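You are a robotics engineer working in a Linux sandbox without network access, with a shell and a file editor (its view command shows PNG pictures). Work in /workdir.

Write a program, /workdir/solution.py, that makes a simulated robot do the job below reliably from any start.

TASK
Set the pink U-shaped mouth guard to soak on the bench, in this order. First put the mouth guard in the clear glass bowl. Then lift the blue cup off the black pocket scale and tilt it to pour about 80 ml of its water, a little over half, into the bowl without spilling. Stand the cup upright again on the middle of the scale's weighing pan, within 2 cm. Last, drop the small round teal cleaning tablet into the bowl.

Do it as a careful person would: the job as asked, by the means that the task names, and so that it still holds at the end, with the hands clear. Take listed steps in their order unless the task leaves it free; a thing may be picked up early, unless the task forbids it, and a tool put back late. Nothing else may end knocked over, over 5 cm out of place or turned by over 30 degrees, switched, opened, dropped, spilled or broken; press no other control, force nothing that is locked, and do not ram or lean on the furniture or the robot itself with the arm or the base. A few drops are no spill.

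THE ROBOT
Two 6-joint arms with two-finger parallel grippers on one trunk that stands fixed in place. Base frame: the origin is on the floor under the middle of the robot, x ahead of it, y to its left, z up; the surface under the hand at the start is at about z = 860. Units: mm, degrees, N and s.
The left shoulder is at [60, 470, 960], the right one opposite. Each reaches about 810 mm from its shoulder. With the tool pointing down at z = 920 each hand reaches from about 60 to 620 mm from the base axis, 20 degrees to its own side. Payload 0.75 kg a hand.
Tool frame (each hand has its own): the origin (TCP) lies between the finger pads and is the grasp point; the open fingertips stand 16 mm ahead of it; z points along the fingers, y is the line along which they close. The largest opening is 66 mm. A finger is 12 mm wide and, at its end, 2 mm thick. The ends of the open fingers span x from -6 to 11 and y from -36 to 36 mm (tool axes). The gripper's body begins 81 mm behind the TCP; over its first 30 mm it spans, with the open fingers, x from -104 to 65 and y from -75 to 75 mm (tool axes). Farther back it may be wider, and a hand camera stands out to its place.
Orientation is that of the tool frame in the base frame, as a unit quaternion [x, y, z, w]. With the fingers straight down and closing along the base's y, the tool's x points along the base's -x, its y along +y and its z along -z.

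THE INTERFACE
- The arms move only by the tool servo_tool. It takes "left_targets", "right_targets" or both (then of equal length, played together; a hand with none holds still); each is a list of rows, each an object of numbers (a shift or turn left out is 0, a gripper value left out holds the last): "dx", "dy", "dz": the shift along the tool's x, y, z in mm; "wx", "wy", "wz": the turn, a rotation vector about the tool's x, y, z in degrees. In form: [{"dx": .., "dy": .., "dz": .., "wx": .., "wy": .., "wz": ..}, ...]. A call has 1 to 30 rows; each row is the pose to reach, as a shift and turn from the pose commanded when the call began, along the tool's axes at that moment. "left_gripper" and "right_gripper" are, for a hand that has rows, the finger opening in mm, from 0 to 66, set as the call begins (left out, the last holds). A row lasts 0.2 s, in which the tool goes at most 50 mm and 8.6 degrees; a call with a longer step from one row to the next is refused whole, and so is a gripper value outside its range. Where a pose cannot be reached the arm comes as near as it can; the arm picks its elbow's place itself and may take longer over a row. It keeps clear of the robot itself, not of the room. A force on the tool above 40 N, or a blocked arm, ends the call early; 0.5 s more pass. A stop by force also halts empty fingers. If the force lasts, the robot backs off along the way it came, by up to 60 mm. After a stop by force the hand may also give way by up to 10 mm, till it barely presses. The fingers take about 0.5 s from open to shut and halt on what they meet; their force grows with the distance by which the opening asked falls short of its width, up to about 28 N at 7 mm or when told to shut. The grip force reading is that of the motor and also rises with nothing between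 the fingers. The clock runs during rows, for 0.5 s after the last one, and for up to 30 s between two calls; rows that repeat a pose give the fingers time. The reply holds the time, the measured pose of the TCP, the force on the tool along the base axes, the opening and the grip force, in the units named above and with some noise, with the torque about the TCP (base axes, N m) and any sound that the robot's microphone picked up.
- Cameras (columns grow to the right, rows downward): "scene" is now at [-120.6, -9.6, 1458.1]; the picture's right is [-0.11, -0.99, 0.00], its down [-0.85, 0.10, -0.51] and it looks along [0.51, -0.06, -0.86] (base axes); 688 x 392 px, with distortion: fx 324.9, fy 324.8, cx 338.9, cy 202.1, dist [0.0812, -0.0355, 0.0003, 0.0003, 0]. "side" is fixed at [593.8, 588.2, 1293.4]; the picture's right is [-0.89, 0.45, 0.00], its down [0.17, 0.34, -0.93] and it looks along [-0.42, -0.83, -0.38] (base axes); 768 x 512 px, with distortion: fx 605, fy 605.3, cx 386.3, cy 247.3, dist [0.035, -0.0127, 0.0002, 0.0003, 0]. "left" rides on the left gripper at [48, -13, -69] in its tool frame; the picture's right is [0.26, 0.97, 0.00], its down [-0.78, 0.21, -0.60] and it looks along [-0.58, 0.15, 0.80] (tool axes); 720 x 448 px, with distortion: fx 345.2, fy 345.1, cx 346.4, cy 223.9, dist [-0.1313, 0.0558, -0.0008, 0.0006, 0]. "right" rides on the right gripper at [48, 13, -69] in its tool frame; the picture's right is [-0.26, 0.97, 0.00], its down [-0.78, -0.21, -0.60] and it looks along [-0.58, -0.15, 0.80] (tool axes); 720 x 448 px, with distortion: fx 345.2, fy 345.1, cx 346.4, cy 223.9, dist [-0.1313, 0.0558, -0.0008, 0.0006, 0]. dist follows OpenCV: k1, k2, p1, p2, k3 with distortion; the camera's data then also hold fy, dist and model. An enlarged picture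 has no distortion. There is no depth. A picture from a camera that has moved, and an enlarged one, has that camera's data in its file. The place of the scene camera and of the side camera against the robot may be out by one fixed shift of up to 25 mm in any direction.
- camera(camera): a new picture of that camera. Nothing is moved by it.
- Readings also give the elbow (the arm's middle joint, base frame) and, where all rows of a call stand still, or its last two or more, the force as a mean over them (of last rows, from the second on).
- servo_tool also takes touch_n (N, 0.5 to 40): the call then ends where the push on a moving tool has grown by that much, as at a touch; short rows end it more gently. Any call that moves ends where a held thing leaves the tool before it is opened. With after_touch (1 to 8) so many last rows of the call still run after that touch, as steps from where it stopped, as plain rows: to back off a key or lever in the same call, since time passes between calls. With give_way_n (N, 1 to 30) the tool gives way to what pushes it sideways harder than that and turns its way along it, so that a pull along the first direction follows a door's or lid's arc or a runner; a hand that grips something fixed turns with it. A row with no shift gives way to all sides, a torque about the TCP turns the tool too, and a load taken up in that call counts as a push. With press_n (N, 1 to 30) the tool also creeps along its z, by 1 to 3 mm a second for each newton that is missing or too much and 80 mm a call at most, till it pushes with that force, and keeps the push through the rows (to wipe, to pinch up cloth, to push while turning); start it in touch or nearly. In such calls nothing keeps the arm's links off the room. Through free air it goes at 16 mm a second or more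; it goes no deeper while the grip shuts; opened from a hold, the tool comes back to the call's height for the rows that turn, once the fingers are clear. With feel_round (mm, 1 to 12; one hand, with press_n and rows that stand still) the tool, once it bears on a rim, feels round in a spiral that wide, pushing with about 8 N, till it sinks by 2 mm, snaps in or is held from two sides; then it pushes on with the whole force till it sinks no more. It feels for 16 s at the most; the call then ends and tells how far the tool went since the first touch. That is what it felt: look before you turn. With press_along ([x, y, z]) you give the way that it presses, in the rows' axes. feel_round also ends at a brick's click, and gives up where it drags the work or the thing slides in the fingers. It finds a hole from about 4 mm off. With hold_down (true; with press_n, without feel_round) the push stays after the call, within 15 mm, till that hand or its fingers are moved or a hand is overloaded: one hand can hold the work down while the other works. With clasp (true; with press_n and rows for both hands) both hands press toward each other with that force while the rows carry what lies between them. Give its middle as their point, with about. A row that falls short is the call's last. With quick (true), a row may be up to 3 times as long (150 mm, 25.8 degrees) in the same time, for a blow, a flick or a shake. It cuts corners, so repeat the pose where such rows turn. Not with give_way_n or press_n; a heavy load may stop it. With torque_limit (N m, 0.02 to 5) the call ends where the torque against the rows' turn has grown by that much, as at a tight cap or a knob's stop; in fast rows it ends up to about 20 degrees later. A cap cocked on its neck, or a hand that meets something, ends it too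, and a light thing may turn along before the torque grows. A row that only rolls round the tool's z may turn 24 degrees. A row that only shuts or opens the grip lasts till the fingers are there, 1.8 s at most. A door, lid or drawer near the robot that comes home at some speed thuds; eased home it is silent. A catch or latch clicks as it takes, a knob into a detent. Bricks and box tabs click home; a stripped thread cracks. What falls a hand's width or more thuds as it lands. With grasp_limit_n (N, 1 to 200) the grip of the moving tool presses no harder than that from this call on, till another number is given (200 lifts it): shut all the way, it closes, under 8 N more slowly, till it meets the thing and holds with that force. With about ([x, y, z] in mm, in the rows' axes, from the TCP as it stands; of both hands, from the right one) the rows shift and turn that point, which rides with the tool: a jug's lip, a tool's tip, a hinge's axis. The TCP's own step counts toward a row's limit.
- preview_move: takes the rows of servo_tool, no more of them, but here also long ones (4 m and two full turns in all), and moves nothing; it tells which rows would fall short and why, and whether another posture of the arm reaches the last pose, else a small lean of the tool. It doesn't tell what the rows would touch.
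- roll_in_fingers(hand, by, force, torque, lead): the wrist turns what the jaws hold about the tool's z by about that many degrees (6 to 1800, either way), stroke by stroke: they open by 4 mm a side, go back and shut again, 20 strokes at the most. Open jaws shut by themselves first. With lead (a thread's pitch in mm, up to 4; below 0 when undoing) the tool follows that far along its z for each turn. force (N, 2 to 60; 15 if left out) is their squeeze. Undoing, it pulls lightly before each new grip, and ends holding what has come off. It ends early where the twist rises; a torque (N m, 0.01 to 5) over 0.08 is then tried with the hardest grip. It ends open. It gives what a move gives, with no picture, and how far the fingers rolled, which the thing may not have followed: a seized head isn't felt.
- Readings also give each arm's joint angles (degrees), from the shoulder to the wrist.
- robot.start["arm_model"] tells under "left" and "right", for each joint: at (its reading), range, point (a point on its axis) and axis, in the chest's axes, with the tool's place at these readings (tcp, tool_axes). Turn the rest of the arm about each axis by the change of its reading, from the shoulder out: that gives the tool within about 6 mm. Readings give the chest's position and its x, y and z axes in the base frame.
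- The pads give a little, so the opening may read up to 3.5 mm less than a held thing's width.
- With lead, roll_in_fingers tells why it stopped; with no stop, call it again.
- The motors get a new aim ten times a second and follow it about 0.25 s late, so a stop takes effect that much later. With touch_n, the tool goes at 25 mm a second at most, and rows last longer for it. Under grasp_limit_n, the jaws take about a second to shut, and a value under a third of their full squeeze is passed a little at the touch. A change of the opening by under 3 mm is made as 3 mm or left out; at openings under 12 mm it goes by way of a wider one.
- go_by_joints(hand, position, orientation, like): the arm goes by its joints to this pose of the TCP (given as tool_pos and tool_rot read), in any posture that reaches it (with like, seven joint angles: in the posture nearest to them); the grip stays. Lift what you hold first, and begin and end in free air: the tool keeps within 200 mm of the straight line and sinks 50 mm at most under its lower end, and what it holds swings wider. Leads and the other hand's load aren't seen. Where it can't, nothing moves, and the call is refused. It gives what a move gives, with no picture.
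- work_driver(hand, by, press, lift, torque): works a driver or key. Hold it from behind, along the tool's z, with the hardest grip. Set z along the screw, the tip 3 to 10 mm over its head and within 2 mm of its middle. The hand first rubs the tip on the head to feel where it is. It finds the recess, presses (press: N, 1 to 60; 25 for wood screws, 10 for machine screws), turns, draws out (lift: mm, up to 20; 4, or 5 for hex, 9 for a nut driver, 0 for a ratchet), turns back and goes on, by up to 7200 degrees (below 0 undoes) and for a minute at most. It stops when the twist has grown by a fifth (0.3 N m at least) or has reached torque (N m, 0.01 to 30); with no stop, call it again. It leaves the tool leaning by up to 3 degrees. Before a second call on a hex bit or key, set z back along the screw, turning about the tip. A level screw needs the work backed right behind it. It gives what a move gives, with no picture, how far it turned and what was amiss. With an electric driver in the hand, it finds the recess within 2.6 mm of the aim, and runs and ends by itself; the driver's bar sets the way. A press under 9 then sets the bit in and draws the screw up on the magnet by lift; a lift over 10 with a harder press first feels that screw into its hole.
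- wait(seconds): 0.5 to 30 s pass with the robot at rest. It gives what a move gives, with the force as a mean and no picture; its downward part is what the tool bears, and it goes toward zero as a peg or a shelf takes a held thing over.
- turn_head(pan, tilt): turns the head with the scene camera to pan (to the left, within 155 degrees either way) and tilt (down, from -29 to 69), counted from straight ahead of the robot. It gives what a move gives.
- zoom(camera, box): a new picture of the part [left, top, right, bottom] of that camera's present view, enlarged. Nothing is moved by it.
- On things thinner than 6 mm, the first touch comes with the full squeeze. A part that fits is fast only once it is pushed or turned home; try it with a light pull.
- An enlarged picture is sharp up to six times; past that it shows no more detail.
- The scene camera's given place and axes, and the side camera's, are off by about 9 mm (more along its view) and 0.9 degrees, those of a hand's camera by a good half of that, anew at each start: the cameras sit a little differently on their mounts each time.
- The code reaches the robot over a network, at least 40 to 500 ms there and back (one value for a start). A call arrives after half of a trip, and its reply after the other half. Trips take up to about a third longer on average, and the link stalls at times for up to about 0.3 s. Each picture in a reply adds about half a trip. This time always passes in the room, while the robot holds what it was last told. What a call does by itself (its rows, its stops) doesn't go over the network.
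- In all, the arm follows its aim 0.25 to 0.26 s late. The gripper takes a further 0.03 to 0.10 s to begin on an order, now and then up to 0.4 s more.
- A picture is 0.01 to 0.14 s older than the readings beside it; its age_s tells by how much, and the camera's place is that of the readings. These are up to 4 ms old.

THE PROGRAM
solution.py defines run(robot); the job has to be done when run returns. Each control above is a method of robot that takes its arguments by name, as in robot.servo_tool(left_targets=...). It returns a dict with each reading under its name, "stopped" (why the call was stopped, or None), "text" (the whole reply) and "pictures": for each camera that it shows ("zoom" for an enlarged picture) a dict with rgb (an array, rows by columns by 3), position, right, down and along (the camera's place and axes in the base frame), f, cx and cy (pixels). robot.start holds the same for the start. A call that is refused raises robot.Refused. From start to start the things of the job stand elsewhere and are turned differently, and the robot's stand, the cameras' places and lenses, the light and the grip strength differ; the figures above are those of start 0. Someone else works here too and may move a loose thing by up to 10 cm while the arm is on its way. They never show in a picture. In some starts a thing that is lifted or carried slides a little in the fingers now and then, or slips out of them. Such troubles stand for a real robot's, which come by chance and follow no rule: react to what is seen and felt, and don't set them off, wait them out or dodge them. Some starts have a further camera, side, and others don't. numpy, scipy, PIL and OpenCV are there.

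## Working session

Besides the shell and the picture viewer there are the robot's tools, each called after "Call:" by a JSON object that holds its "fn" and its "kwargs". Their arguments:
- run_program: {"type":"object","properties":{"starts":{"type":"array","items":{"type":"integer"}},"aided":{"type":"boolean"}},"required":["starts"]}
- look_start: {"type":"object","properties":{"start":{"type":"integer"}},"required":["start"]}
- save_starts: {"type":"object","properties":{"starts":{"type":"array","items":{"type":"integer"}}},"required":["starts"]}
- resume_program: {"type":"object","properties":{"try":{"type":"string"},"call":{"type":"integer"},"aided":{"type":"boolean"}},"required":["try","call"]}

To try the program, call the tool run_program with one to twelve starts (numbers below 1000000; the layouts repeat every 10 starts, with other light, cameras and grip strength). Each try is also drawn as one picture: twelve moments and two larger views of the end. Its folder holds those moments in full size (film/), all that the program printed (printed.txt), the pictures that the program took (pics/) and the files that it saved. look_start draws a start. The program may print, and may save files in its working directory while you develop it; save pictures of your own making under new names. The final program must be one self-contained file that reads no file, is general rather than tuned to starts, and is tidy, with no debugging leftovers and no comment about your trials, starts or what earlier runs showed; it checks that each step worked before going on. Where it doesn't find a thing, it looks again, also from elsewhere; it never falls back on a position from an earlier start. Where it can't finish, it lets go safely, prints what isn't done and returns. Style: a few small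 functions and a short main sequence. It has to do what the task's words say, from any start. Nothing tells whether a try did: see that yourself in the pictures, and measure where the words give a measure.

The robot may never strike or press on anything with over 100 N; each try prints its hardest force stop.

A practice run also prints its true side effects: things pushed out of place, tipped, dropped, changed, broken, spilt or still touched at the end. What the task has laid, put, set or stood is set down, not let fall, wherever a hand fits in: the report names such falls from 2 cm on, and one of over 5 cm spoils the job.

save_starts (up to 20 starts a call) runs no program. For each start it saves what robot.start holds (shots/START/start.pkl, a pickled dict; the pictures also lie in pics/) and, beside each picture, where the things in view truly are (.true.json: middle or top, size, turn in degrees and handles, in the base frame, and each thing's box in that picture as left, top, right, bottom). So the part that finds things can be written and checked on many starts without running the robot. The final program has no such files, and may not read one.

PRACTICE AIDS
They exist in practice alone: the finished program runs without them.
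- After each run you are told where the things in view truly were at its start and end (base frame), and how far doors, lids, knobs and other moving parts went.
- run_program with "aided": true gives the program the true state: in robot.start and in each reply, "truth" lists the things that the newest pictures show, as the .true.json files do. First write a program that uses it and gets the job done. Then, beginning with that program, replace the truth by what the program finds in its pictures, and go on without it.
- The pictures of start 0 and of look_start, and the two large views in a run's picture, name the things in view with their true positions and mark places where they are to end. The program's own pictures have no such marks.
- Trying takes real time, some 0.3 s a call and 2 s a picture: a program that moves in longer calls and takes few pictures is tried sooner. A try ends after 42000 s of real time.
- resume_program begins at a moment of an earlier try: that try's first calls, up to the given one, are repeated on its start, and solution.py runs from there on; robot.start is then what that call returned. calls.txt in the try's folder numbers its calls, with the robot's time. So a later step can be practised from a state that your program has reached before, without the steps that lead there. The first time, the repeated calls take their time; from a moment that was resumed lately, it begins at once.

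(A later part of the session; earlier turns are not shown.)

```bash
cd /workdir; cat mk.sh; wc -l dev/main.py; sed -n 1,400p dev/main.py
```

```text
#!/bin/bash
# mk.sh [final] : build solution.py
cd /workdir; python3 - "$@" <<'P'
import sys
s=open('dev/main.py').read().replace('@@FIGURES@@',open('dev/figures.txt').read())
if sys.argv[1:]!=['final']: s+=open('dev/wrap.py').read()+''.join('\n'+a for a in sys.argv[1:])+'\n'
open('solution.py','w').write(s)
P
python3 -c "import solution"
762 dev/main.py
"""Sets a mouth guard to soak: guard into the bowl, 80 ml from the cup, cup back on the scale, tablet into the bowl.

The head camera finds the things and reads the scale; the hand cameras guide the last part of each reach.
Units are mm, degrees and grams, in the base frame.
"""
from collections import namedtuple
from contextlib import suppress

import cv2
import numpy as np
from scipy.spatial.transform import Rotation

UP, LEVEL = np.array([0.0, 0.0, 1.0]), np.eye(3)
BENCH, PAN = 860.0, 879.0
WORK_AREA = np.array([400.0, -40.0, BENCH])
HAND, REACH = 200.0, 590.0       # from the wrist to the TCP, and at most from the shoulder to the wrist
TIPS = 16.0                      # how far the fingertips stand ahead of the TCP
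THIN, THICK = (5, 24), (45, 70)  # openings that hold the mouth guard or the tablet, and the cup
SIDE_PITCH = 35                  # how far the hand points down while it holds the cup upright
SEAT = np.array([18, 0, 25])     # the TCP from the cup's foot: behind the pads the cup cannot squeeze out ahead
CUP_SQUEEZE = 16                 # about the newtons at which the cup's taper alone bears its weight
WATER, LEAST_WATER = 80, 66      # grams to pour, and the least that counts as that
LIGHTEST_CUP = 40                # a scale that shows less does not bear the cup

# The tilt at which the cup runs down to a given weight, and the pour row by row, counted from that tilt.
TILT_BY_WEIGHT = (62, 72, 85, 99, 115, 127, 155, 180, 202, 236), (87, 82, 78, 74.5, 71, 68.5, 62.5, 57, 52, 42)
POUR = np.array([-23, -18, -13, -8, -4, 0, 0, 0, 0, -8, -16, -23])

# A flat thing: its hue against the bench (log red/green + j log blue/green), its size (width, length and
# the root of its area), how far the log of each of these may be off, and the height of its middle.
Patch = namedtuple("Patch", "name hue size leeway z")
GUARD = Patch("the mouth guard", 0.30 + 0.10j, (39, 57, 33), (0.35, 0.24, 0.35), BENCH + 5)
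HUNG_GUARD = Patch("the mouth guard", 0.30 + 0.10j, (22, 52, 28), (0.95, 0.4, 0.45), BENCH + 52)
TABLET = Patch("the tablet", -0.65 + 0.04j, (19, 21, 19), (0.95, 0.4, 0.5), BENCH + 4)
DISPLAY = Patch("the scale's display", -0.13 + 0j, (21, 50, 31), (0.35, 0.35, 0.35), PAN - 2)

# How dark the display's figures 0 to 9 and its "g" are, in 8 rows of 6 cells.
FIGURES = """@@FIGURES@@""".split()


class Trouble(Exception):
    """A step did not go as it should."""


def check(condition, complaint):
    if not condition:
        raise Trouble(complaint)


# ---------------------------------------------------------------- geometry

def turn(vector):
    return Rotation.from_rotvec(vector, degrees=True).as_matrix()


def unit(v):
    return v / np.linalg.norm(v, axis=-1, keepdims=True)


def apart(a, b):
    return np.linalg.norm((a - b)[..., :2], axis=-1)


def grid(*spans):
    """All shifts within the (half width, step) of each axis."""
    return np.stack(np.meshgrid(*[np.arange(-half, half + 0.1, step) for half, step in spans]), -1).reshape(-1, 3)


def rings(*radii_and_heights):
    angles = np.linspace(0, 2 * np.pi, 48, endpoint=False)
    return np.array([[r * np.cos(a), r * np.sin(a), z] for r, z in radii_and_heights for a in angles])


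CUP, BOWL = rings((30, 0), (36, 95)), rings((39.5, 4), (48.5, 14), (58, 51))


# ---------------------------------------------------------------- pictures

class View:
    """A picture with its camera: maps between pixels and the base frame."""

    def __init__(self, picture):
        self.rgb = picture["rgb"].astype(np.float32)
        self.size = np.array(self.rgb.shape[1::-1])
        self.place = np.array(picture["position"], float)
        self.axes = Rotation.from_matrix(np.column_stack([picture[k] for k in ("right", "down", "along")])).as_matrix()
        self.f = np.array([picture["f"], picture.get("fy", picture["f"])])
        self.middle = np.array([picture["cx"], picture["cy"]])
        self.dist = np.array(picture.get("dist", np.zeros(5)), float)

    def pixels(self, points):
        local = (points - self.place) @ self.axes
        xy = local[..., :2] / np.maximum(local[..., 2:], 1.0)
        r2 = np.minimum((xy ** 2).sum(-1, keepdims=True), 2.0)
        k1, k2, p1, p2, _ = self.dist
        skew = 2 * xy * (xy @ [p2, p1])[..., None] + r2 * [p2, p1]
        return (xy * (1 + k1 * r2 + k2 * r2 ** 2) + skew) * self.f + self.middle

    def points(self, pixels, z):
        xy = cv2.undistortPoints(((pixels - self.middle) / self.f)[:, None], np.eye(3), self.dist)[:, 0]
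        rays = np.column_stack([xy, np.ones(len(xy))]) @ self.axes.T
        return self.place + rays * (z - self.place[2]) / np.minimum(rays[:, 2:], -0.05)

    def per_mm(self, place):
        return self.f[0] / np.linalg.norm(place - self.place)

    def shades(self):
        """The hue and the log brightness of each pixel, both counted from the bench's."""
        red, green, blue = np.log(cv2.GaussianBlur(self.rgb, (0, 0), 0.8) + 8).transpose(2, 0, 1)
        bench = green >= np.median(green)
        red, blue, green = (image - np.median(image[bench]) for image in (red - green, blue - green, green))
        return red + 1j * blue, green


def sample(image, pixels):
    return cv2.remap(image, np.float32(pixels), None, cv2.INTER_LINEAR, borderValue=np.nan)


def coloured(view, patch):
    hue, light = view.shades()
    likeness = hue / patch.hue
    return (likeness.real - abs(likeness.imag) > 0.45) & (abs(likeness) < 2) & (light > -1.6)


def find_patches(view, patch, near, reach, rise=0.0):
    """The points of each thing within reach of a place whose colour and size fit, the likeliest first."""
    _, labels, stats, middles = cv2.connectedComponentsWithStats(np.uint8(coloured(view, patch)))
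    found = []
    for label in 1 + np.flatnonzero(stats[1:, cv2.CC_STAT_AREA] > 30):
        points = view.points(np.argwhere(labels == label)[:, ::-1], patch.z + rise)
        pixel = np.diff(view.points(middles[label] + [[1, 0], [0, 0], [0, 1]], patch.z + rise), axis=0)
        size = *sorted(cv2.minAreaRect(np.float32(points[:, :2]))[1]), (len(points) * abs(np.cross(*pixel)[2])) ** 0.5
        misfit, way = max(abs(np.log(np.divide(size, patch.size) + 1e-6)) / patch.leeway), apart(points.mean(0), near)
        if misfit < 1 and way < reach:
            found.append((misfit + (way / reach) ** 2, points))
    return [points for _, points in sorted(found, key=lambda item: item[0])]


def find_patch(view, patch, near, reach, rise=0.0):
    found = find_patches(view, patch, near, reach, rise)
    check(found, patch.name + " is not to be seen")
    return found[0]


def outline(view, body, R, t):
    """The edges (pairs of body points) that bound a convex body in the picture."""
    local = (body @ R.T + t - view.place) @ view.axes
    hull = cv2.convexHull(np.float32(local[:, :2] / np.maximum(local[:, 2:], 1.0)), returnPoints=False)[:, 0]
    return np.stack([body[hull], body[np.roll(hull, -1)]], 1)


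def spread(view, edges, R, t, count):
    """Body points spread evenly along the edges, with their pixels and outward normals."""
    along = edges[:, 1] - edges[:, 0]
    ends = np.cumsum(np.linalg.norm(along, axis=1))
    way = (np.arange(count) + 0.5) * ends[-1] / count
    i = np.searchsorted(ends, way)
    points = edges[i, 1] - unit(along[i]) * (ends[i] - way)[:, None]
    pixels = view.pixels(points @ R.T + t)
    tangents = unit(view.pixels((points + 0.1 * unit(along[i])) @ R.T + t) - pixels + 1e-9)
    return points, pixels, tangents[:, ::-1] * [1, -1]


def search(view, image, body, R, t, shifts, gap):
    """Of the shifted places of a body, the one where the image falls off all along its outline."""
    points, _, normals = spread(view, outline(view, body, R, t), R, t, 60)
    across = normals * gap * view.per_mm(t)
    image = cv2.GaussianBlur(image, (5, 5), 0)
    scores = []
    for part in np.array_split(shifts, len(shifts) // 20000 + 1):
        pixels = view.pixels(points @ R.T + t + part[:, None])
        fall = sample(image, pixels - across) - sample(image, pixels + across)
        scores.extend(np.nansum(np.clip(fall, -1, 1), axis=1))
    return t + shifts[np.argmax(scores)]


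def fit(view, image, edges_at, R, t, reaches, slack, least):
    """Moves a body till its edges lie where the image falls off. Gives its pose and the share of edge that fits."""
    image, slack, x = cv2.GaussianBlur(image, (7, 7), 1.2), np.array(slack, float), np.zeros(6)
    for reach in np.array(reaches) * view.per_mm(t):
        now = turn(x[:3]) @ R, t + x[3:]
        points, pixels, normals = spread(view, edges_at(*now), *now, 240)
        steps = np.arange(-np.ceil(max(reach, 3)), np.ceil(max(reach, 3)) + 0.1, 0.5)
        profiles = sample(image, pixels[:, None] + steps[:, None] * normals[:, None])
        fall = np.nan_to_num(-np.gradient(profiles, 0.5, axis=1))
        k = np.clip((fall * (1 - 0.4 * (steps / steps[-1]) ** 2)).argmax(1), 1, len(steps) - 2)
        a, b, c = (fall[np.arange(len(k)), k + j] for j in (-1, 0, 1))
        found = pixels + normals * (steps[k] + 0.25 * np.clip((a - c) / (a - 2 * b + c - 1e-9), -2, 2))[:, None]

        def misses(x):
            moved = view.pixels(points @ (turn(x[:3]) @ R).T + t + x[3:])
            return ((moved - found) * normals).sum(1) * (b > least)

        soft = max(0.5, 0.2 * reach)
        for _ in range(5):
            miss = misses(x)
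            slopes = np.column_stack([(misses(x + d) - miss) / 0.01 for d in 0.01 * np.eye(6)])
            weights = 0.25 / (soft ** 2 + miss ** 2) / (1 + (miss / (3 * soft)) ** 2)
            x = x - np.linalg.solve(slopes.T * weights @ slopes + np.diag(slack ** -2),
                                    slopes.T @ (weights * miss) + x / slack ** 2)
    return turn(x[:3]) @ R, t + x[3:], np.mean((b > least) & (abs(misses(x)) < 1.5))


def see_cup(view, R, t, reach, rise, least=0.25):
    """The cup's axes and the middle of its foot, within reach sideways and within rise up or down."""
    blueness = (view.rgb[..., 2] - view.rgb[..., 0]) / 40
    t = search(view, blueness, CUP, R, t, grid((reach, 3), (reach, 3), (rise, 4)), 3)
    R, t, share = fit(view, blueness, lambda *pose: outline(view, CUP, *pose), R, t,
                      (8, 5, 3, 2, 1), (3, 3, 3, 20, 20, 0.3 + rise), 0.035)
    check(share > least, "the cup is not to be seen")
    return R, t


def see_bowl(view, near, reach, rise=0, least=0.4):
    """The middle of the bowl's foot. Glass shows as a little bluer and darker than the bench behind it."""
    hue, light = view.shades()
    glass = np.float32((hue.imag - hue.real - 0.15 * light) / 0.025)
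    glass[(abs(hue) > 0.12) | (light < -1.1)] = np.nan
    t = search(view, glass, BOWL, LEVEL, near, grid((reach, 4), (reach, 4), (0, 1)), 4)
    t = search(view, glass, BOWL, LEVEL, t, grid((16, 2), (16, 2), (rise, 4)), 2.5)
    _, t, share = fit(view, glass, lambda *pose: outline(view, BOWL, *pose), LEVEL, t,
                      (4, 3, 2, 1.5), [0.2 + rise / 8] * 3 + [15, 15, 0.3 + rise], 0.13)
    check(share > least, "the bowl is not to be seen")
    return t


def display_pose(points):
    """The middle of the scale's display, and the ways to its right and to its top, scaled to its seen length."""
    middle, sides, angle = cv2.minAreaRect(np.float32(points[:, :2]))
    right = turn(UP * (angle if sides[0] > sides[1] else angle + 90))[:, 0]
    right = right * -np.sign(right[1]) * max(sides) / DISPLAY.size[1]
    return np.array([*middle, DISPLAY.z]), right, np.cross(UP, right)


def figure_at(view, middle, right, top):
    """The 8 by 6 cells of the figure that stands at this place of the display."""
    across, down = np.meshgrid(np.linspace(-4.4, 4.4, 24), np.linspace(-6.5, 6.5, 32))
    ink = -sample(view.rgb.mean(2), view.pixels(middle + across[..., None] * right - down[..., None] * top))
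    cells = cv2.resize(ink, (6, 8), interpolation=cv2.INTER_AREA).ravel()
    return unit(cells - cells.mean())


def read_display(view, middle, right, top):
    """The grams that the scale shows; its text is centred."""
    figures = np.array([list(map(int, cells)) for cells in FIGURES], float)
    figures = unit(figures - figures.mean(1, keepdims=True))
    for count in (3, 2, 1):
        places = middle + np.outer(9.1 * np.r_[:count, count + 0.56] - 4.55 * count - 2.85, right) + 1.6 * top
        matches = np.array([[figures @ figure_at(view, place + shift, right, top) for place in places]
                            for shift in grid((1, 0.5), (1, 0.5), (0, 1))]).max(0)
        if matches[-1, 10] > 0.8 and matches[:-1, :10].max(1).min() > 0.8:
            return int("".join(map(str, matches[:-1, :10].argmax(1))))
    raise Trouble("the scale cannot be read")


def finger_edges(width):
    corners = np.array([[14.2, 15.5, -15.3], [7.7, 2.1, 16.1], [7.7, 0, 16.1], [-2.1, 0, 16.1], [-18.5, 4.5, -30.3]])
    one = (corners + [0, width / 2, 0])[[[1, 0], [3, 2], [4, 3]]]
    return np.concatenate([one, one[:, ::-1] * [1, -1, 1]])


# ---------------------------------------------------------------- the robot

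class Head:
    """The head camera. Its places are true among themselves, but lie a little off from where the arms feel them."""

    def __init__(self, robot):
        self.robot, self.rise, self.pan = robot, 0.0, None

    def face(self, pan):
        if pan != self.pan:
            self.robot.turn_head(pan=pan, tilt=48)
            self.wide, self.pan = View(self.robot.camera(camera="scene")["pictures"]["scene"]), pan

    def look(self, place, radius):
        half = self.wide.per_mm(place) * radius * self.wide.size / self.wide.size[1]
        middle = np.clip(self.wide.pixels(place - self.rise * UP), half, self.wide.size - half)
        box = [*map(float, middle - half), *map(float, middle + half)]
        view = View(self.robot.zoom(camera="scene", box=box)["pictures"]["zoom"])
        view.place[2] += self.rise
        return view

    def survey(self, name, guess, confirm):
        """The first guess from a wide picture that a closer look confirms. The head looks to either side if need be."""
        for pan in (0, -20, 20):
            self.face(pan)
            with suppress(Trouble):
                for near in guess(self.look(WORK_AREA + [0, 9 * pan, 0], 250)):
                    with suppress(Trouble):
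                        return confirm(near)
        raise Trouble(name + " is not to be seen")

    def patch(self, patch, then=lambda view, points: points):
        def confirm(points):
            view = self.look(points.mean(0), 78)
            return then(view, find_patch(view, patch, points.mean(0), 30))
        return self.survey(patch.name, lambda view: find_patches(view, patch, WORK_AREA, 430), confirm)

    def bowl_near(self, near, reach=24, least=0.4):
        return see_bowl(self.look(near + 25 * UP, 75 + 0.7 * reach), near, reach, 0, least)

    def bowl(self):
        return self.survey("the bowl", lambda view: [see_bowl(view, WORK_AREA, 300)], self.bowl_near)

    def sees_in(self, bowl, patch):
        """Whether the thing shows in the bowl, and hardly any of it on or beside the rim."""
        view = self.look(bowl + 25 * UP, 90)
        places = bowl + 15 * UP + grid((85, 1), (85, 1), (0, 1))
        shown = sample(np.float32(coloured(view, patch)), view.pixels(places)[None])[0] > 0.5
        inside = shown & (apart(places, bowl) < 50)
        return inside.sum() > max(patch.size[2] ** 2 / 6, 0.88 * shown.sum())

    def scale(self):
        """The middle of the weighing pan and the grams shown."""
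        def read(view, points):
            middle, right, top = display_pose(points)
            return middle + 12.7 * right + 65.7 * top + 2 * UP, read_display(view, middle, right, top)
        return self.patch(DISPLAY, read)

    def cup(self, pan):
        """The middle of the cup's foot, on the pan or off it."""
        def guess(view):
            yield pan
            yield see_cup(view, LEVEL, pan, 210, 0)[1]

        def confirm(near):
            return see_cup(self.look(near + 45 * UP, 100), LEVEL, near, 48, 36, 0.6)[1]
        return self.survey("the cup", guess, confirm)


class Arm:
    """An arm with its camera. A pose is x, y, z, pitch and roll; the hand's heading follows from its place."""

    def __init__(self, robot, side, yaw):
        self.robot, self.side, self.yaw = robot, side, yaw
        self.shoulder = np.add(robot.start["chest position"], robot.start["arm_model"][side]["point"][1])
        self.bench, self.aside, self.cup, self.taken = BENCH, np.zeros(3), None, None
        self.note(robot.start)
        self.adopt()
        view = View(robot.start["pictures"][side])
        R, t, _ = fit(view, -view.rgb.mean(2), lambda *_: finger_edges(self.width), self.rot, self.pos,
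                      (12, 8, 4, 2, 1, 0.5), (0.35, 0.35, 0.35, 6, 6, 6), 4)
        self.mount = R.T @ view.axes, R.T @ (view.place - t)

    def note(self, reply):
        self.pos, self.width = np.array(reply[self.side + "_tool_pos"]), reply[self.side + "_width"]
        self.rot = Rotation.from_quat(reply[self.side + "_tool_rot"]).as_matrix()
        self.squeeze = reply[self.side + "_grip_force"]

    def axes(self, place, pitch=-90, roll=0):
        """The tool's axes; by default a level frame: ahead, left, up. The yaw keeps the wrist off its dead point."""
        x, y, _ = place - self.shoulder
        heading = np.degrees(np.arctan2(y, x)) + self.yaw
        return Rotation.from_euler("ZYZ", [heading, 90 + pitch, roll], degrees=True).as_matrix()

    def steepest(self, place):
        """The steepest pitch at which the arm reaches this place without being stretched out."""
        ahead, _, up = way = (place - self.shoulder) @ self.axes(place)
        cosine = (way @ way + HAND ** 2 - REACH ** 2) / (2 * HAND * np.hypot(ahead, up))
        pitch = np.degrees(np.arccos(np.clip(cosine, -1, 1)) - np.arctan2(up, ahead))
        check(pitch > 8, "the %s arm does not reach so far" % self.side)
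        return min(pitch, 90)

    def look(self):
        view = View(self.robot.camera(camera=self.side)["pictures"][self.side])
        view.axes, view.place = self.rot @ self.mount[0], self.pos + self.rot @ self.mount[1]
        return view

    def viewpoint(self, place, pitch, roll, look):
        """A place shifted for the first two looks of a reach, as the camera sees little on its own side of the hand."""
        return place + (self.axes(place, pitch, roll) @ [30, 0, 0] + self.aside) * max(1 - 0.65 * look, 0)

    def park(self):
        """Goes to a place beside the work area, out of the head's sight."""
        self.move(self.shoulder + [240, 0, 190], 90, 0)

    def play(self, poses, grip=None, **options):
        """Goes through the poses, one a row. With touch_n it ends at a touch."""
        if grip is not None:
            options[self.side + "_gripper"] = grip
        for first in range(0, len(poses), 30):
            rows = []
            for pose in poses[first:first + 30]:
                axes = self.axes(pose[:3], *pose[3:])
                spin = Rotation.from_matrix(self.goal_axes.T @ axes).as_rotvec(degrees=True)
                shift = (pose - self.goal)[:3] @ self.goal_axes
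                rows.append(dict(zip(("dx", "dy", "dz", "wx", "wy", "wz"), map(float, [*shift, *spin]))))
            reply = self.robot.servo_tool(**{self.side + "_targets": rows}, **options)
            self.note(reply)
            if reply["stopped"] or "out of reach" in reply["text"]:
                self.adopt()
                return check("touch_n" in options and reply["stopped"], "the %s arm was held up" % self.side)
            self.goal, self.goal_axes = pose, axes

    def adopt(self):
        """Takes the measured pose as the commanded one, as the robot does after a stop."""
        frame = self.axes(self.pos)
        ahead, _, up = self.rot[:, 2] @ frame
        pitch = np.degrees(np.arctan2(-up, ahead))
        x, y, _ = self.rot[:, 0] @ self.axes(self.pos, pitch)
```

```bash
cd /workdir; sed -n 400,800p dev/main.py; cat dev/wrap.py
```

```text
        x, y, _ = self.rot[:, 0] @ self.axes(self.pos, pitch)
        self.goal, self.goal_axes = np.array([*self.pos, pitch, np.degrees(np.arctan2(y, x))]), self.rot

    def move(self, place=None, pitch=None, roll=None, step=25, **options):
        """Goes straight there, in rows of step mm or 5 degrees, with the hand flatter where the reach asks for it."""
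        goal = [*(self.goal[:3] if place is None else place),
                self.goal[3] if pitch is None else pitch, self.goal[4] if roll is None else roll]
        path = np.linspace(self.goal, goal, 300)
        path[1:, 3] = [min(pose[3], self.steepest(pose[:3])) for pose in path[1:]]
        turns = Rotation.from_matrix([self.axes(pose[:3], *pose[3:]) for pose in path])
        rows = np.cumsum(np.maximum(np.linalg.norm(np.diff(path[:, :3], axis=0), axis=1) / step,
                                    np.degrees((turns[1:] * turns[:-1].inv()).magnitude()) / 5) + 1e-6)
        marks = np.linspace(0, rows[-1], int(rows[-1]) + 2)[1:]
        self.play(path[1:][np.searchsorted(rows, marks)], **options)

    def shift(self, way, **options):
        self.move(self.goal[:3] + way, **options)

    def steer(self, place, pitch=None, roll=None, step=8, **options):
        """Moves so that the reading, which trails the command, comes to this place."""
        self.move(self.goal[:3] + place - self.pos, pitch, roll, step, **options)

    def grip(self, width, force=200):
        self.robot.servo_tool(**{self.side + "_targets": [{}], self.side + "_gripper": width}, grasp_limit_n=force)
        self.note(self.robot.wait(seconds=0.8))

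    def holds(self, least, most):
        self.note(self.robot.wait(seconds=0.5))
        return least < self.width < most and self.squeeze > 3


# ---------------------------------------------------------------- the mouth guard and the tablet

def pinch(arm, patch, points, front_of, depth, twist=0):
    """Picks a thing up by its foremost part, of this depth, and gives the way to its front.

    The fingers close along that way, turned by twist."""
    for look, height in enumerate((150, 90, 58, 36, 28, 28, 28, 28, 28, 28)):
        if look:
            points = find_patch(arm.look(), patch, points.mean(0), 70 if look == 1 else 22, arm.bench - BENCH)
        if look < 2:
            front = front_of(points)
            x, y, _ = front @ arm.axes(points.mean(0), 90, arm.goal[4])
            roll = arm.goal[4] + (np.degrees(np.arctan2(-x, y)) + twist + 90) % 180 - 90
        spot = points[points @ front > (points @ front).max() - depth].mean(0)
        spot[:2] -= 11 * arm.rot[:2, 2]       # a slanting hand's pads lie ahead of the TCP
        if look > 4 and apart(spot, arm.pos) < 2.5:
            break
        (arm.steer if look else arm.move)(arm.viewpoint(spot + height * UP, 90, roll, look), 90, roll, grip=40)
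    check(apart(spot, arm.pos) < 6, "the hand does not come over " + patch.name)
    hang = 20 * abs(arm.rot[2, 1]) - TIPS * arm.rot[2, 2]
    arm.steer(spot + (hang - 18) * UP, step=2, touch_n=8)
    if arm.pos[2] - hang < BENCH + 15:
        arm.bench = np.clip(arm.pos[2] - hang, BENCH - 8, BENCH + 8)
    arm.grip(0, 15)
    arm.taken = arm.pos, *arm.goal[3:]
    arm.shift(125 * UP, step=15)
    check(arm.holds(*THIN), patch.name + " is not in the fingers")
    return front


def let_go_in_bowl(arm, bowl, roll, reach, aim):
    """Carries what the hand holds into the bowl and opens there.

    It reaches so far from the fingertips along the tool's y; aim is the TCP's way from the bowl's middle
    and the height of its lowest part."""
    for look, back in enumerate((90, 55, 20, 0)):
        pitch = arm.steepest(bowl + arm.axes(bowl) @ [20, 0, 55])
        axes = arm.axes(bowl, pitch, roll)
        hang = -min((axes @ [0, y, TIPS])[2] for y in (0, reach))
        place = arm.viewpoint(bowl + (66 + hang) * UP - back * axes[:, 2], pitch, roll, look)
        (arm.steer if look else arm.move)(place, pitch, roll, 20)
        if back:
            bowl = see_bowl(arm.look(), bowl, *((8, 6) if look else (60, 12)), 0.2)
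    check(arm.holds(*THIN), "it slipped out of the fingers")
    leeway = arm.axes(bowl) @ [min(90 - pitch, 36) / 4, 0, max(58 - pitch, 0)]     # for the lower finger, at the rim
    for height in (35, 12, 0):
        arm.steer(bowl + aim + leeway + (hang + height) * UP, pitch, step=6)
    arm.grip(arm.width + 8)
    arm.shift(60 * UP, step=8)
    arm.shift(25 * UP - 60 * axes[:, 2])


def front_of(points):
    """The way from a U's open side, the longest edge of its hull, to its bend."""
    hull = points[cv2.convexHull(np.float32(points[:, :2]), returnPoints=False)[:, 0]]
    edges = np.roll(hull, -1, axis=0) - hull
    longest = np.linalg.norm(edges, axis=1).argmax()
    across = np.cross(UP, unit(edges[longest]))
    return across * np.sign(across @ (points.mean(0) - hull[longest]))


class Job:
    """The steps. Each looks how things stand, says True if it is done, and else has a go at it."""

    def __init__(self, robot):
        self.head, self.left, self.right = Head(robot), Arm(robot, "left", -20), Arm(robot, "right", 0)
        self.full, self.aim, self.hold = None, WATER, None
        self.left.park()
        self.right.park()

    def level_head(self):
        """The cup's size tells how high the head camera truly is."""
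        pan, grams = self.head.scale()
        self.head.rise += (PAN if grams > LIGHTEST_CUP else BENCH) - self.head.cup(pan)[2]
        return True

    def pick_up_guard(self, bowl):
        """Takes it by its bend or, if the water has tossed it astride the rim, by its outer leg.

        Gives the roll, reach and aim with which to lay it in the bowl."""
        arm = self.right
        if self.full:
            points = self.head.patch(HUNG_GUARD)
            if apart(points.mean(0), bowl) < 72:
                pinch(arm, HUNG_GUARD, points, lambda _: unit((points.mean(0) - bowl) * [1, 1, 0]), 18, 90)
                return 90, 0, 26 * UP
        ends = -np.sign(pinch(arm, GUARD, self.head.patch(GUARD), front_of, 9) @ arm.rot[:, 1])
        return -90 * ends, 37 * ends, arm.axes(bowl) @ [12, 0, 10]

    def put_guard_in(self):
        arm, bowl = self.right, self.head.bowl()
        if not arm.holds(*THIN):
            if self.head.sees_in(bowl, GUARD):
                return True
            self.hold = self.pick_up_guard(bowl)
        let_go_in_bowl(arm, bowl, *self.hold)

    def drop_tablet_in(self):
        arm, bowl = self.right, self.head.bowl()
        if not arm.holds(*THIN):
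            if self.head.sees_in(bowl, TABLET):
                return True
            pinch(arm, TABLET, self.head.patch(TABLET), lambda points: arm.axes(points.mean(0))[:, 1], 30)
        let_go_in_bowl(arm, bowl, 90, 0, 36 * UP)

    def pour_water(self):
        if self.left.cup:
            return self.left.cup.stand()
        pan, grams = self.head.scale()
        foot, to_pour = self.head.cup(pan), False
        if grams > LIGHTEST_CUP and apart(foot, pan) < 30:
            self.full = self.full or grams
            to_pour = self.full - grams < LEAST_WATER
            if not to_pour and apart(foot, pan) < 15:
                print("Poured %d g; the cup stands %.0f mm off the middle." % (self.full - grams, apart(foot, pan)))
                return True
        bowl = self.head.bowl()
        cup = HeldCup(self.left, self.head, foot, pan)
        cup.lift()
        if to_pour:
            cup.pour(cup.follow(bowl), grams, self.full - self.aim)
            self.aim += 6       # if that was too little, the same tilt again would add nothing
        cup.stand()


# ---------------------------------------------------------------- the cup

class HeldCup:
    """The cup, gripped from the side, low and deep in the fingers. Places given to it are the head's."""

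    def __init__(self, arm, head, foot, pan):
        """Reaches round the cup and grips it, looking anew before each step."""
        self.arm, self.head = arm, head
        frame = arm.axes(foot)
        arm.move(foot + frame @ [-100, 0, 200], grip=66)
        arm.move(foot + frame @ [-110, 0, 135] + arm.aside, SIDE_PITCH + 13, step=20)
        R, t = see_cup(arm.look(), LEVEL, foot, 60, 24)
        arm.steer(t + frame @ [-95, 0, 50], SIDE_PITCH, 12, step=15)
        arm.move(roll=0)       # the wrist's play now lies as it will in the pour
        R, t = see_cup(arm.look(), R, t, 18, 12)
        self.up = R[:, 2] @ arm.axes(arm.pos)
        self.axis = UP @ arm.axes(foot, SIDE_PITCH)
        for back, rise in ((72, 22), (55, 15), (42, 10), (30, 6)):
            frame = arm.axes(t)
            arm.steer(t + R[:, 2] * (20 + rise) - back * frame[:, 0], *(self.attitude(t, R[:, 2]) if back > 50 else ()))
            R, t = see_cup(arm.look(), R, t, 15, 4 * (back > 50))
        check(abs((t + 20 * R[:, 2] - arm.pos) @ arm.axes(t)[:, 1]) < 4, "the fingers are not in line with the cup")
        for back in (30, 14, 0):
            arm.steer(t + frame @ SEAT - back * frame[:, 0], step=5)
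        arm.grip(0, CUP_SQUEEZE)
        arm.cup, self.offset, self.pan, self.stood = self, t - foot, pan + t - foot, R[:, 2]
        self.note(R, t)

    def note(self, R, t):
        """Keeps the cup's axes and foot in the tool frame."""
        self.axes, self.foot, self.width = self.arm.rot.T @ R, (t - self.arm.pos) @ self.arm.rot, self.arm.width
        self.axis = self.axes[:, 2]

    def attitude(self, place, up):
        """The pitch and roll that set the cup's axis along up."""
        ahead, left, _ = np.degrees((up - self.arm.axes(place, SIDE_PITCH) @ self.axis) @ self.arm.axes(place))
        return SIDE_PITCH + np.clip(ahead, -10, 10), -left / np.cos(np.radians(SIDE_PITCH))

    def look(self):
        """Measures how the cup sits in the fingers now. If it has slid down, its taper has pushed them apart."""
        arm = self.arm
        foot = self.foot - self.axis * 8 * max(arm.width - self.width, 0)
        self.note(*see_cup(arm.look(), arm.rot @ self.axes, arm.pos + arm.rot @ foot, 9, 12, 0.15))

    def check_grip(self):
        check(self.arm.holds(*THICK), "the cup slipped out of the fingers")
        self.look()
        check(-self.foot @ self.axis < SEAT[2] + 13, "the cup has slid down in the fingers")

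    def offset_here(self):
        """The way from where the head sees the cup now to where the arm feels it."""
        R, t = self.arm.rot @ self.axes, self.arm.pos + self.arm.rot @ self.foot
        middle = t + 48 * R[:, 2]
        R, t = see_cup(self.head.look(middle - self.offset, 100), R, t - self.offset, 18, 16, 0.5)
        return middle - t - 48 * R[:, 2]

    def lift(self):
        check(self.arm.holds(*THICK), "the cup is not in the fingers")
        self.arm.shift(135 * UP, step=10)
        self.check_grip()

    def roll_for(self, tilt, place, axes):
        """How far a hand at this place, with these axes, has to roll to tilt the cup by so much."""
        rolls = np.arange(0, -140, -0.1)
        cosines = turn(np.outer(rolls, UP)) @ self.axis @ axes.T @ self.arm.axes(place) @ self.up
        return rolls[np.argmax(cosines < np.cos(np.radians(tilt)))]

    def pouring_pose(self, bowl, grams):
        """The place and pitch that bring the lip low over the bowl, a little short of its middle.

        Far out the hand has to lie flatter, and then keeps higher, so that the gripper's body clears the rim."""
        tilt, place, pitch = np.interp(grams, *TILT_BY_WEIGHT), bowl, SIDE_PITCH
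        for _ in range(6):
            axes = self.arm.axes(place, pitch)
            axes = axes @ turn(UP * self.roll_for(tilt, place, axes))
            axis = axes @ self.axis
            lip = axes @ self.foot + 95 * axis + 36 * unit(axis * axis[2] - UP)
            ahead = unit(axis * [1, 1, 0])
            place = bowl - 18 * ahead + 6 * np.cross(UP, ahead) + (77 + 1.5 * max(30 - pitch, 0)) * UP - lip
            pitch = min(self.arm.steepest(place + 10 * UP), SIDE_PITCH)
        return place, pitch

    def carry(self, place):
        self.arm.move(place, SIDE_PITCH, 0, step=15)

    def follow(self, bowl):
        """Waits beside the bowl, where the hand does not hide it from the head. Gives its place now."""
        for _ in range(3):
            self.carry(bowl + self.offset + [-10, 150, 150])
            bowl, before = self.head.bowl_near(bowl, 120), bowl
            if apart(bowl, before) < 15:
                return bowl
        raise Trouble("the bowl does not stay in its place")

    def check_bowl(self, bowl):
        """The hand may hide the bowl now, but the head must not see it elsewhere."""
        seen = bowl
        with suppress(Trouble):
            seen = self.head.bowl_near(bowl, 120, 0.55)
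        check(apart(seen, bowl) < 12, "the bowl was moved")

    def pour(self, bowl, grams, wanted):
        """Pours the cup down to the wanted weight in one even sweep: a trickle would run down its wall."""
        arm = self.arm
        self.check_grip()
        place, pitch = self.pouring_pose(bowl + self.offset, wanted)
        ready = self.roll_for(min(np.interp(grams, *TILT_BY_WEIGHT) - 15, 50), place, arm.axes(place, pitch))
        self.carry(place + 75 * UP)
        self.check_bowl(bowl)
        arm.move(place + 25 * UP, pitch, ready)
        self.check_grip()
        place = self.pouring_pose(bowl + self.offset_here(), wanted)[0]
        arm.steer(place + 38 * UP)       # the arm may sag by so much on a move sideways
        for _ in range(2):
            arm.shift(min(place[2] - arm.pos[2], 0) * UP, step=8)
        self.check_bowl(bowl)
        tilts = np.interp(wanted, *TILT_BY_WEIGHT) + POUR
        rolls = [ready + self.roll_for(tilt, arm.pos, arm.rot) for tilt in tilts]
        arm.play([np.array([*arm.goal[:4], roll]) for roll in (*rolls, ready)])

    def set_down(self):
        """Brings the cup over the pan, wherever that is now, and lowers it upright onto it."""
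        arm = self.arm
        with suppress(Trouble):
            self.look()
        height = self.pan[2] + 115 - self.foot @ self.axis
        arm.shift(max(height - arm.goal[2], 1) * UP, step=10)
        self.carry(arm.goal[:3])
        self.carry(np.array([*self.pan[:2], height]))
        with suppress(Trouble):
            self.pan = self.head.scale()[0] + self.offset
        with suppress(Trouble):
            self.look()
        attitude = self.attitude(self.pan, self.stood)
        place = self.pan - arm.axes(self.pan, *attitude) @ self.foot
        arm.move(place + 32 * UP, *attitude, step=10)
        for height in (12, 3, -2):
            arm.steer(place + height * UP, step=4)
        arm.shift((arm.pos[2] + 4 - arm.goal[2]) * UP)       # the arm no longer presses, but stays down

    def stand(self):
        """Stands the cup on the pan and draws the open fingers back, between the pan and the cup's wider part."""
        arm = self.arm
        if arm.holds(*THICK) and np.linalg.norm(arm.pos + arm.rot @ self.foot - self.pan) > 15:
            self.set_down()
        free = np.array([*arm.pos[:2], (arm.pos + arm.rot @ self.foot)[2] + 27])
        arm.grip(66)
        arm.cup = None
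        for back, rise in ((0, 0), (14, 0), (30, 1), (48, 4), (70, 8)):
            arm.steer(free + arm.axes(free) @ [-back, 0, rise], step=5)


# ---------------------------------------------------------------- the sequence

def clear(arm):
    """Takes the hand up and away; a hand that points ahead draws back first."""
    if arm.pos[2] < BENCH + 220 and not arm.cup:
        if arm.pos[2] < BENCH + 120 and arm.goal[3] < SIDE_PITCH + 11:
            arm.shift(arm.axes(arm.pos) @ [-55, 0, 20], step=10)
        arm.move(np.array([*(arm.pos - 30 * arm.axes(arm.pos)[:, 0])[:2], BENCH + 200]), arm.goal[3])
        arm.park()


def let_go(arm):
    """Puts what the hand still holds back where it was, and clears the hand."""
    if arm.cup:
        arm.cup.stand()
    elif arm.taken and arm.holds(*THIN):
        place, pitch, roll = arm.taken
        arm.move(place + 125 * UP, pitch, roll)
        arm.steer(place + 30 * UP)
        arm.steer(place + 4 * UP, step=4)
        arm.grip(40)
    clear(arm)


def see_through(robot, arms, step, name):
    """Has up to seven goes at a step; after trouble the hands look from elsewhere. Says whether it is done."""
    for go in range(7):
        try:
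            for arm in arms:
                clear(arm)
            if step():
                return True
        except (Trouble, robot.Refused) as trouble:
            print("Trouble in %s: %s." % (name, trouble))
            for arm in arms:
                arm.aside = turn(135 * go * UP) @ [20, 0, 0]
    return False


def run(robot):
    job = Job(robot)
    arms = job.left, job.right
    steps = [(job.level_head, "finding the scale"),
             (job.put_guard_in, "putting the mouth guard in the bowl"),
             (job.pour_water, "pouring the water and standing the cup back"),
             (job.put_guard_in, "keeping the mouth guard in the water"),
             (job.drop_tablet_in, "dropping the tablet in the bowl")]
    for index, (step, name) in enumerate(steps):
        if not see_through(robot, arms, step, name):
            for arm in arms:
                with suppress(Trouble, robot.Refused):
                    let_go(arm)
            print("Not done: " + "; ".join(name for _, name in steps[index:]) + ".")
            return
    print("Done.")


# ===== development wrapper
import pickle as _pk, sys as _sys, builtins as _bi, traceback as _tb
np.set_printoptions(precision=1, suppress=True, linewidth=220)
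_S = dict(log=None, n=0, T={}, time=0)
def _log(*a):
    if _S['log']: _bi.print(*a, file=_S['log'], flush=True)
def print(*a):
    _bi.print(*a); _log('>>', *a)
def _who(d=2):
    f = _sys._getframe(d); out = []
    while f and len(out) < 2:
        if f.f_code.co_name not in ('play', 'move', 'shift', 'steer', 'grip', '_play', 'run', '_call', '<lambda>', 'look', 'w', 'find', 'survey', 'carry', 'confirm', 'see_through'): out.append(f.f_code.co_name)
        f = f.f_back
    return out[0]
_NAMES = {'mouth guard': 'g', 'cleaning tablet': 't', 'rinse cup': 'c', 'glass blending bowl': 'b', 'pocket scale pan': 'p'}
class _Spy:
    def __init__(s, r): s.r = r; s.start = r.start; s.Refused = r.Refused
    def __getattr__(s, k):
        def _call(**kw):
            r = getattr(s.r, k)(**kw); _S['n'] += 1; _S['last'] = r; _S['time'] = r.get('time', _S['time'])
            if r.get('stopped'): _log('   STOPPED', r['stopped'][:110])
            for l in r['text'].split('\n'):
                if 'out of reach' in l or 'sound' in l or 'hear' in l or 'left the' in l: _log('   TEXT', l[:150])
            for x in r.get('truth') or []:
                n = _NAMES.get(x['name'])
                if n:
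                    c = np.array(x.get('centre', x.get('top')), float)
                    if n not in _S['T'] or np.linalg.norm(c - _S['T'][n]) > 2.5: _log('      true', n, c, 'tilt', x.get('tilt', ''), '#%d' % _S['n'])
                    if n not in _S['T'] or np.linalg.norm(c - _S['T'][n]) > 2.5: _S['T'][n] = c
            return r
        return _call
_play0 = Arm.play
def _play(s, poses, grip=None, **o):
    try: _play0(s, poses, grip, **o)
    finally: _log('#%d' % _S['n'], s.side[0], _who(), 'pos', s.pos, 'att', s.goal[3:], 'lag', s.goal[:3] - s.pos, 'w', s.width, 'F', np.array(_S['last'][s.side + '_force']).round())
Arm.play = _play
_grip0 = Arm.grip
def _grip(s, *a):
    _grip0(s, *a); _log('#%d' % _S['n'], s.side[0], 'grip', a, 'pos', s.pos, 'w', s.width, 'sq', s.squeeze)
Arm.grip = _grip
_sees0 = Head.sees_in
def _sees(s, b, p):
    r = _sees0(s, b, p); _log('  #%d sees_in' % _S['n'], p.name, r); return r
Head.sees_in = _sees
_fit0 = fit
def fit(*a):
    R, t, q = _fit0(*a); _log('  #%d fit' % _S['n'], _who(), t, 'axis', R[:, 2] * 57.3, 'q %.2f' % q); return R, t, q
def _rec(name):
    f = globals()[name]
    def w(view, *a):
        item = dict(view=dict(view.__dict__, rgb=np.uint8(view.rgb)), args=[tuple(x) if isinstance(x, Patch) else x for x in a], out=None)
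        try:
            item['out'] = f(view, *a)
            if name == 'find_patches': _log('  #%d patch' % _S['n'], a[0].name[4:10], *[x for o in item['out'] for x in (o.mean(0)[:2], np.sort(cv2.minAreaRect(np.float32(o[:, :2]))[1]))])
            if name == 'read_display': _log('  grams', item['out'])
            return item['out']
        finally:
            if _S['log']: _pk.dump(item, open('v%03d_%s.pkl' % (_S['n'], name), 'wb'))
    globals()[name] = w
for _n in ('find_patches', 'see_cup', 'see_bowl', 'read_display'): _rec(_n)
_run0 = run
def run(robot):
    _S['log'] = open('log.txt', 'w')
    try: _run0(_Spy(robot))
    except Exception: _log(_tb.format_exc()); raise
def _strip(o): return {k: (dict(v.__dict__, rgb=np.uint8(v.rgb[:2, :2])) if isinstance(v, View) else v) for k, v in o.__dict__.items() if k not in ('robot', 'arm', 'head', 'cup')}
_job0 = Job.__init__
def _job(s, r): _S['job'] = s; _job0(s, r)
Job.__init__ = _job
_follow0 = HeldCup.follow
def _follow(s, bowl):
    b = _follow0(s, bowl); j = _S['job']
    _pk.dump(dict(n=_S['n'], bowl=b, full=j.full, cup=_strip(s), left=_strip(j.left), right=_strip(j.right), head=_strip(j.head)), open('state.pkl', 'wb')); _log('STATE', _S['n'])
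    return b
HeldCup.follow = _follow
def _restore(robot, path):
    _S['log'] = open('log.txt', 'w'); st = _pk.load(open(path, 'rb')); r = _Spy(robot); _S['n'] = st['n']
    def mk(c, d, **k):
        o = c.__new__(c); o.__dict__.update(d, **k); return o
    head = mk(Head, st['head'], robot=r); head.wide = mk(View, head.wide)
    left, right = mk(Arm, st['left'], robot=r, cup=None, aside=np.zeros(3)), mk(Arm, st['right'], robot=r, cup=None, aside=np.zeros(3))
    left.cup = mk(HeldCup, st['cup'], arm=left, head=head)
    _S["job"] = mk(Job, {}, head=head, left=left, right=right, full=st['full'], aim=WATER, hold=None); return _S["job"], st["bowl"]
```

```bash
cd /workdir; ls runs | tail -12; ls runs/059_*647* ; ls runs/059_*647*/pics | wc -l; cat runs/059_*647*/printed.txt; cut -c1-110 runs/059_*647*/calls.txt | sed -n 45,140p
```

```text
058_start538
058_start539
059_start640
059_start641
059_start642
059_start643
059_start644
059_start645
059_start646
059_start647
059_start648
059_start649
calls.txt
film
film.png
pics
printed.txt
solution.py
214
Trouble in pouring the water and standing the cup back: the cup has slid down in the fingers.
Trouble in pouring the water and standing the cup back: the cup has slid down in the fingers.
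Trouble in pouring the water and standing the cup back: the cup has slid down in the fingers.
Trouble in pouring the water and standing the cup back: the cup has slid down in the fingers.
Not done: pouring the water and standing the cup back; keeping the mouth guard in the water; dropping the tablet in the bowl.
45 51.1 s servo_tool
46 54.7 s servo_tool
47 54.8 s zoom
48 55.1 s zoom
49 56.3 s wait
50 56.3 s zoom
51 56.5 s zoom
52 56.6 s zoom
53 57.2 s zoom
54 57.3 s zoom
55 57.6 s zoom
56 57.9 s zoom
57 60.5 s servo_tool
58 62.9 s servo_tool
59 63.0 s camera
60 65.6 s servo_tool
61 66.8 s servo_tool
62 66.9 s camera
63 67.8 s servo_tool
64 67.8 s camera
65 69.1 s servo_tool
66 69.2 s camera
67 70.2 s servo_tool
68 70.3 s camera
69 71.4 s servo_tool
70 71.4 s camera
71 72.9 s servo_tool
72 74.3 s servo_tool
73 75.5 s servo_tool
74 76.7 s servo_tool
75 78.0 s wait
76 79.1 s wait
77 82.5 s servo_tool
78 83.6 s wait
79 83.6 s camera
80 85.5 s servo_tool
81 85.6 s zoom
82 86.7 s wait
83 86.8 s camera
84 87.9 s wait
85 88.0 s camera
86 88.9 s servo_tool
87 89.7 s servo_tool
88 91.7 s servo_tool
89 91.7 s zoom
90 91.9 s zoom
91 93.2 s camera
92 95.6 s servo_tool
93 97.4 s servo_tool
94 98.6 s servo_tool
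95 99.6 s servo_tool
96 100.6 s servo_tool
97 101.4 s servo_tool
98 102.8 s wait
99 103.5 s servo_tool
100 104.8 s servo_tool
101 106.1 s servo_tool
102 107.5 s servo_tool
103 109.1 s servo_tool
104 111.0 s servo_tool
105 112.7 s servo_tool
106 116.1 s servo_tool
107 116.2 s zoom
108 116.3 s zoom
109 116.9 s zoom
110 117.0 s zoom
111 117.3 s zoom
112 117.6 s zoom
113 120.3 s servo_tool
114 122.7 s servo_tool
115 122.7 s camera
116 125.0 s servo_tool
117 126.2 s servo_tool
118 126.2 s camera
119 127.7 s servo_tool
120 127.8 s camera
121 129.0 s servo_tool
122 129.1 s camera
123 130.2 s servo_tool
124 130.2 s camera
125 131.3 s servo_tool
126 131.4 s camera
127 132.8 s servo_tool
128 134.2 s servo_tool
129 135.4 s servo_tool
130 136.6 s servo_tool
131 138.0 s wait
132 139.0 s wait
133 142.4 s servo_tool
134 143.5 s wait
135 143.6 s camera
136 145.4 s servo_tool
137 145.5 s zoom
138 146.7 s wait
139 146.7 s camera
140 150.4 s servo_tool
```

```bash
cd /workdir; ./mk.sh; wc -l solution.py; cat dev/cups.py
```

```text
855 solution.py
# cups.py dirs... : opening and the cup's seat in the hand at each look, and the pour height
import sys,re,glob; sys.path.insert(0,'/workdir/dev')
import numpy as np
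for d in sys.argv[1:]:
    L=open(d+'/log.txt').read().split('\n'); out=[]; held=False
    vec=lambda s: np.array(s.split(),float)
    for l in L:
        m=re.match(r'#\d+ l (\S+).*?pos \[(.*?)\].* w ([\d.]+)',l)
        if m:
            pos=vec(m[2]); w=m[3]
            if 'grip (0' in l: held=True; out.append('G'+w+'/'+l.split()[-1])
            if 'grip (66' in l: held=False; out.append('R')
            if m[1]=='pour': z=pos[2]
            if m[1]=='set_down' and last=='pour': out.append('P%.0f'%z)
            last=m[1]
        m=re.match(r'  #\d+ fit see_cup \[(.*?)\] axis \[(.*?)\] q (\S+)',l)
        if m and held and float(m[3])<0.58:
            ax=vec(m[2])/57.3; v=pos-vec(m[1]); h=v@ax
            out.append('%s(h%.0f d%.0f q%s)'%(w,h,np.linalg.norm(v-h*ax),m[3][1:]))
    print(d[-3:],' '.join(out))
```

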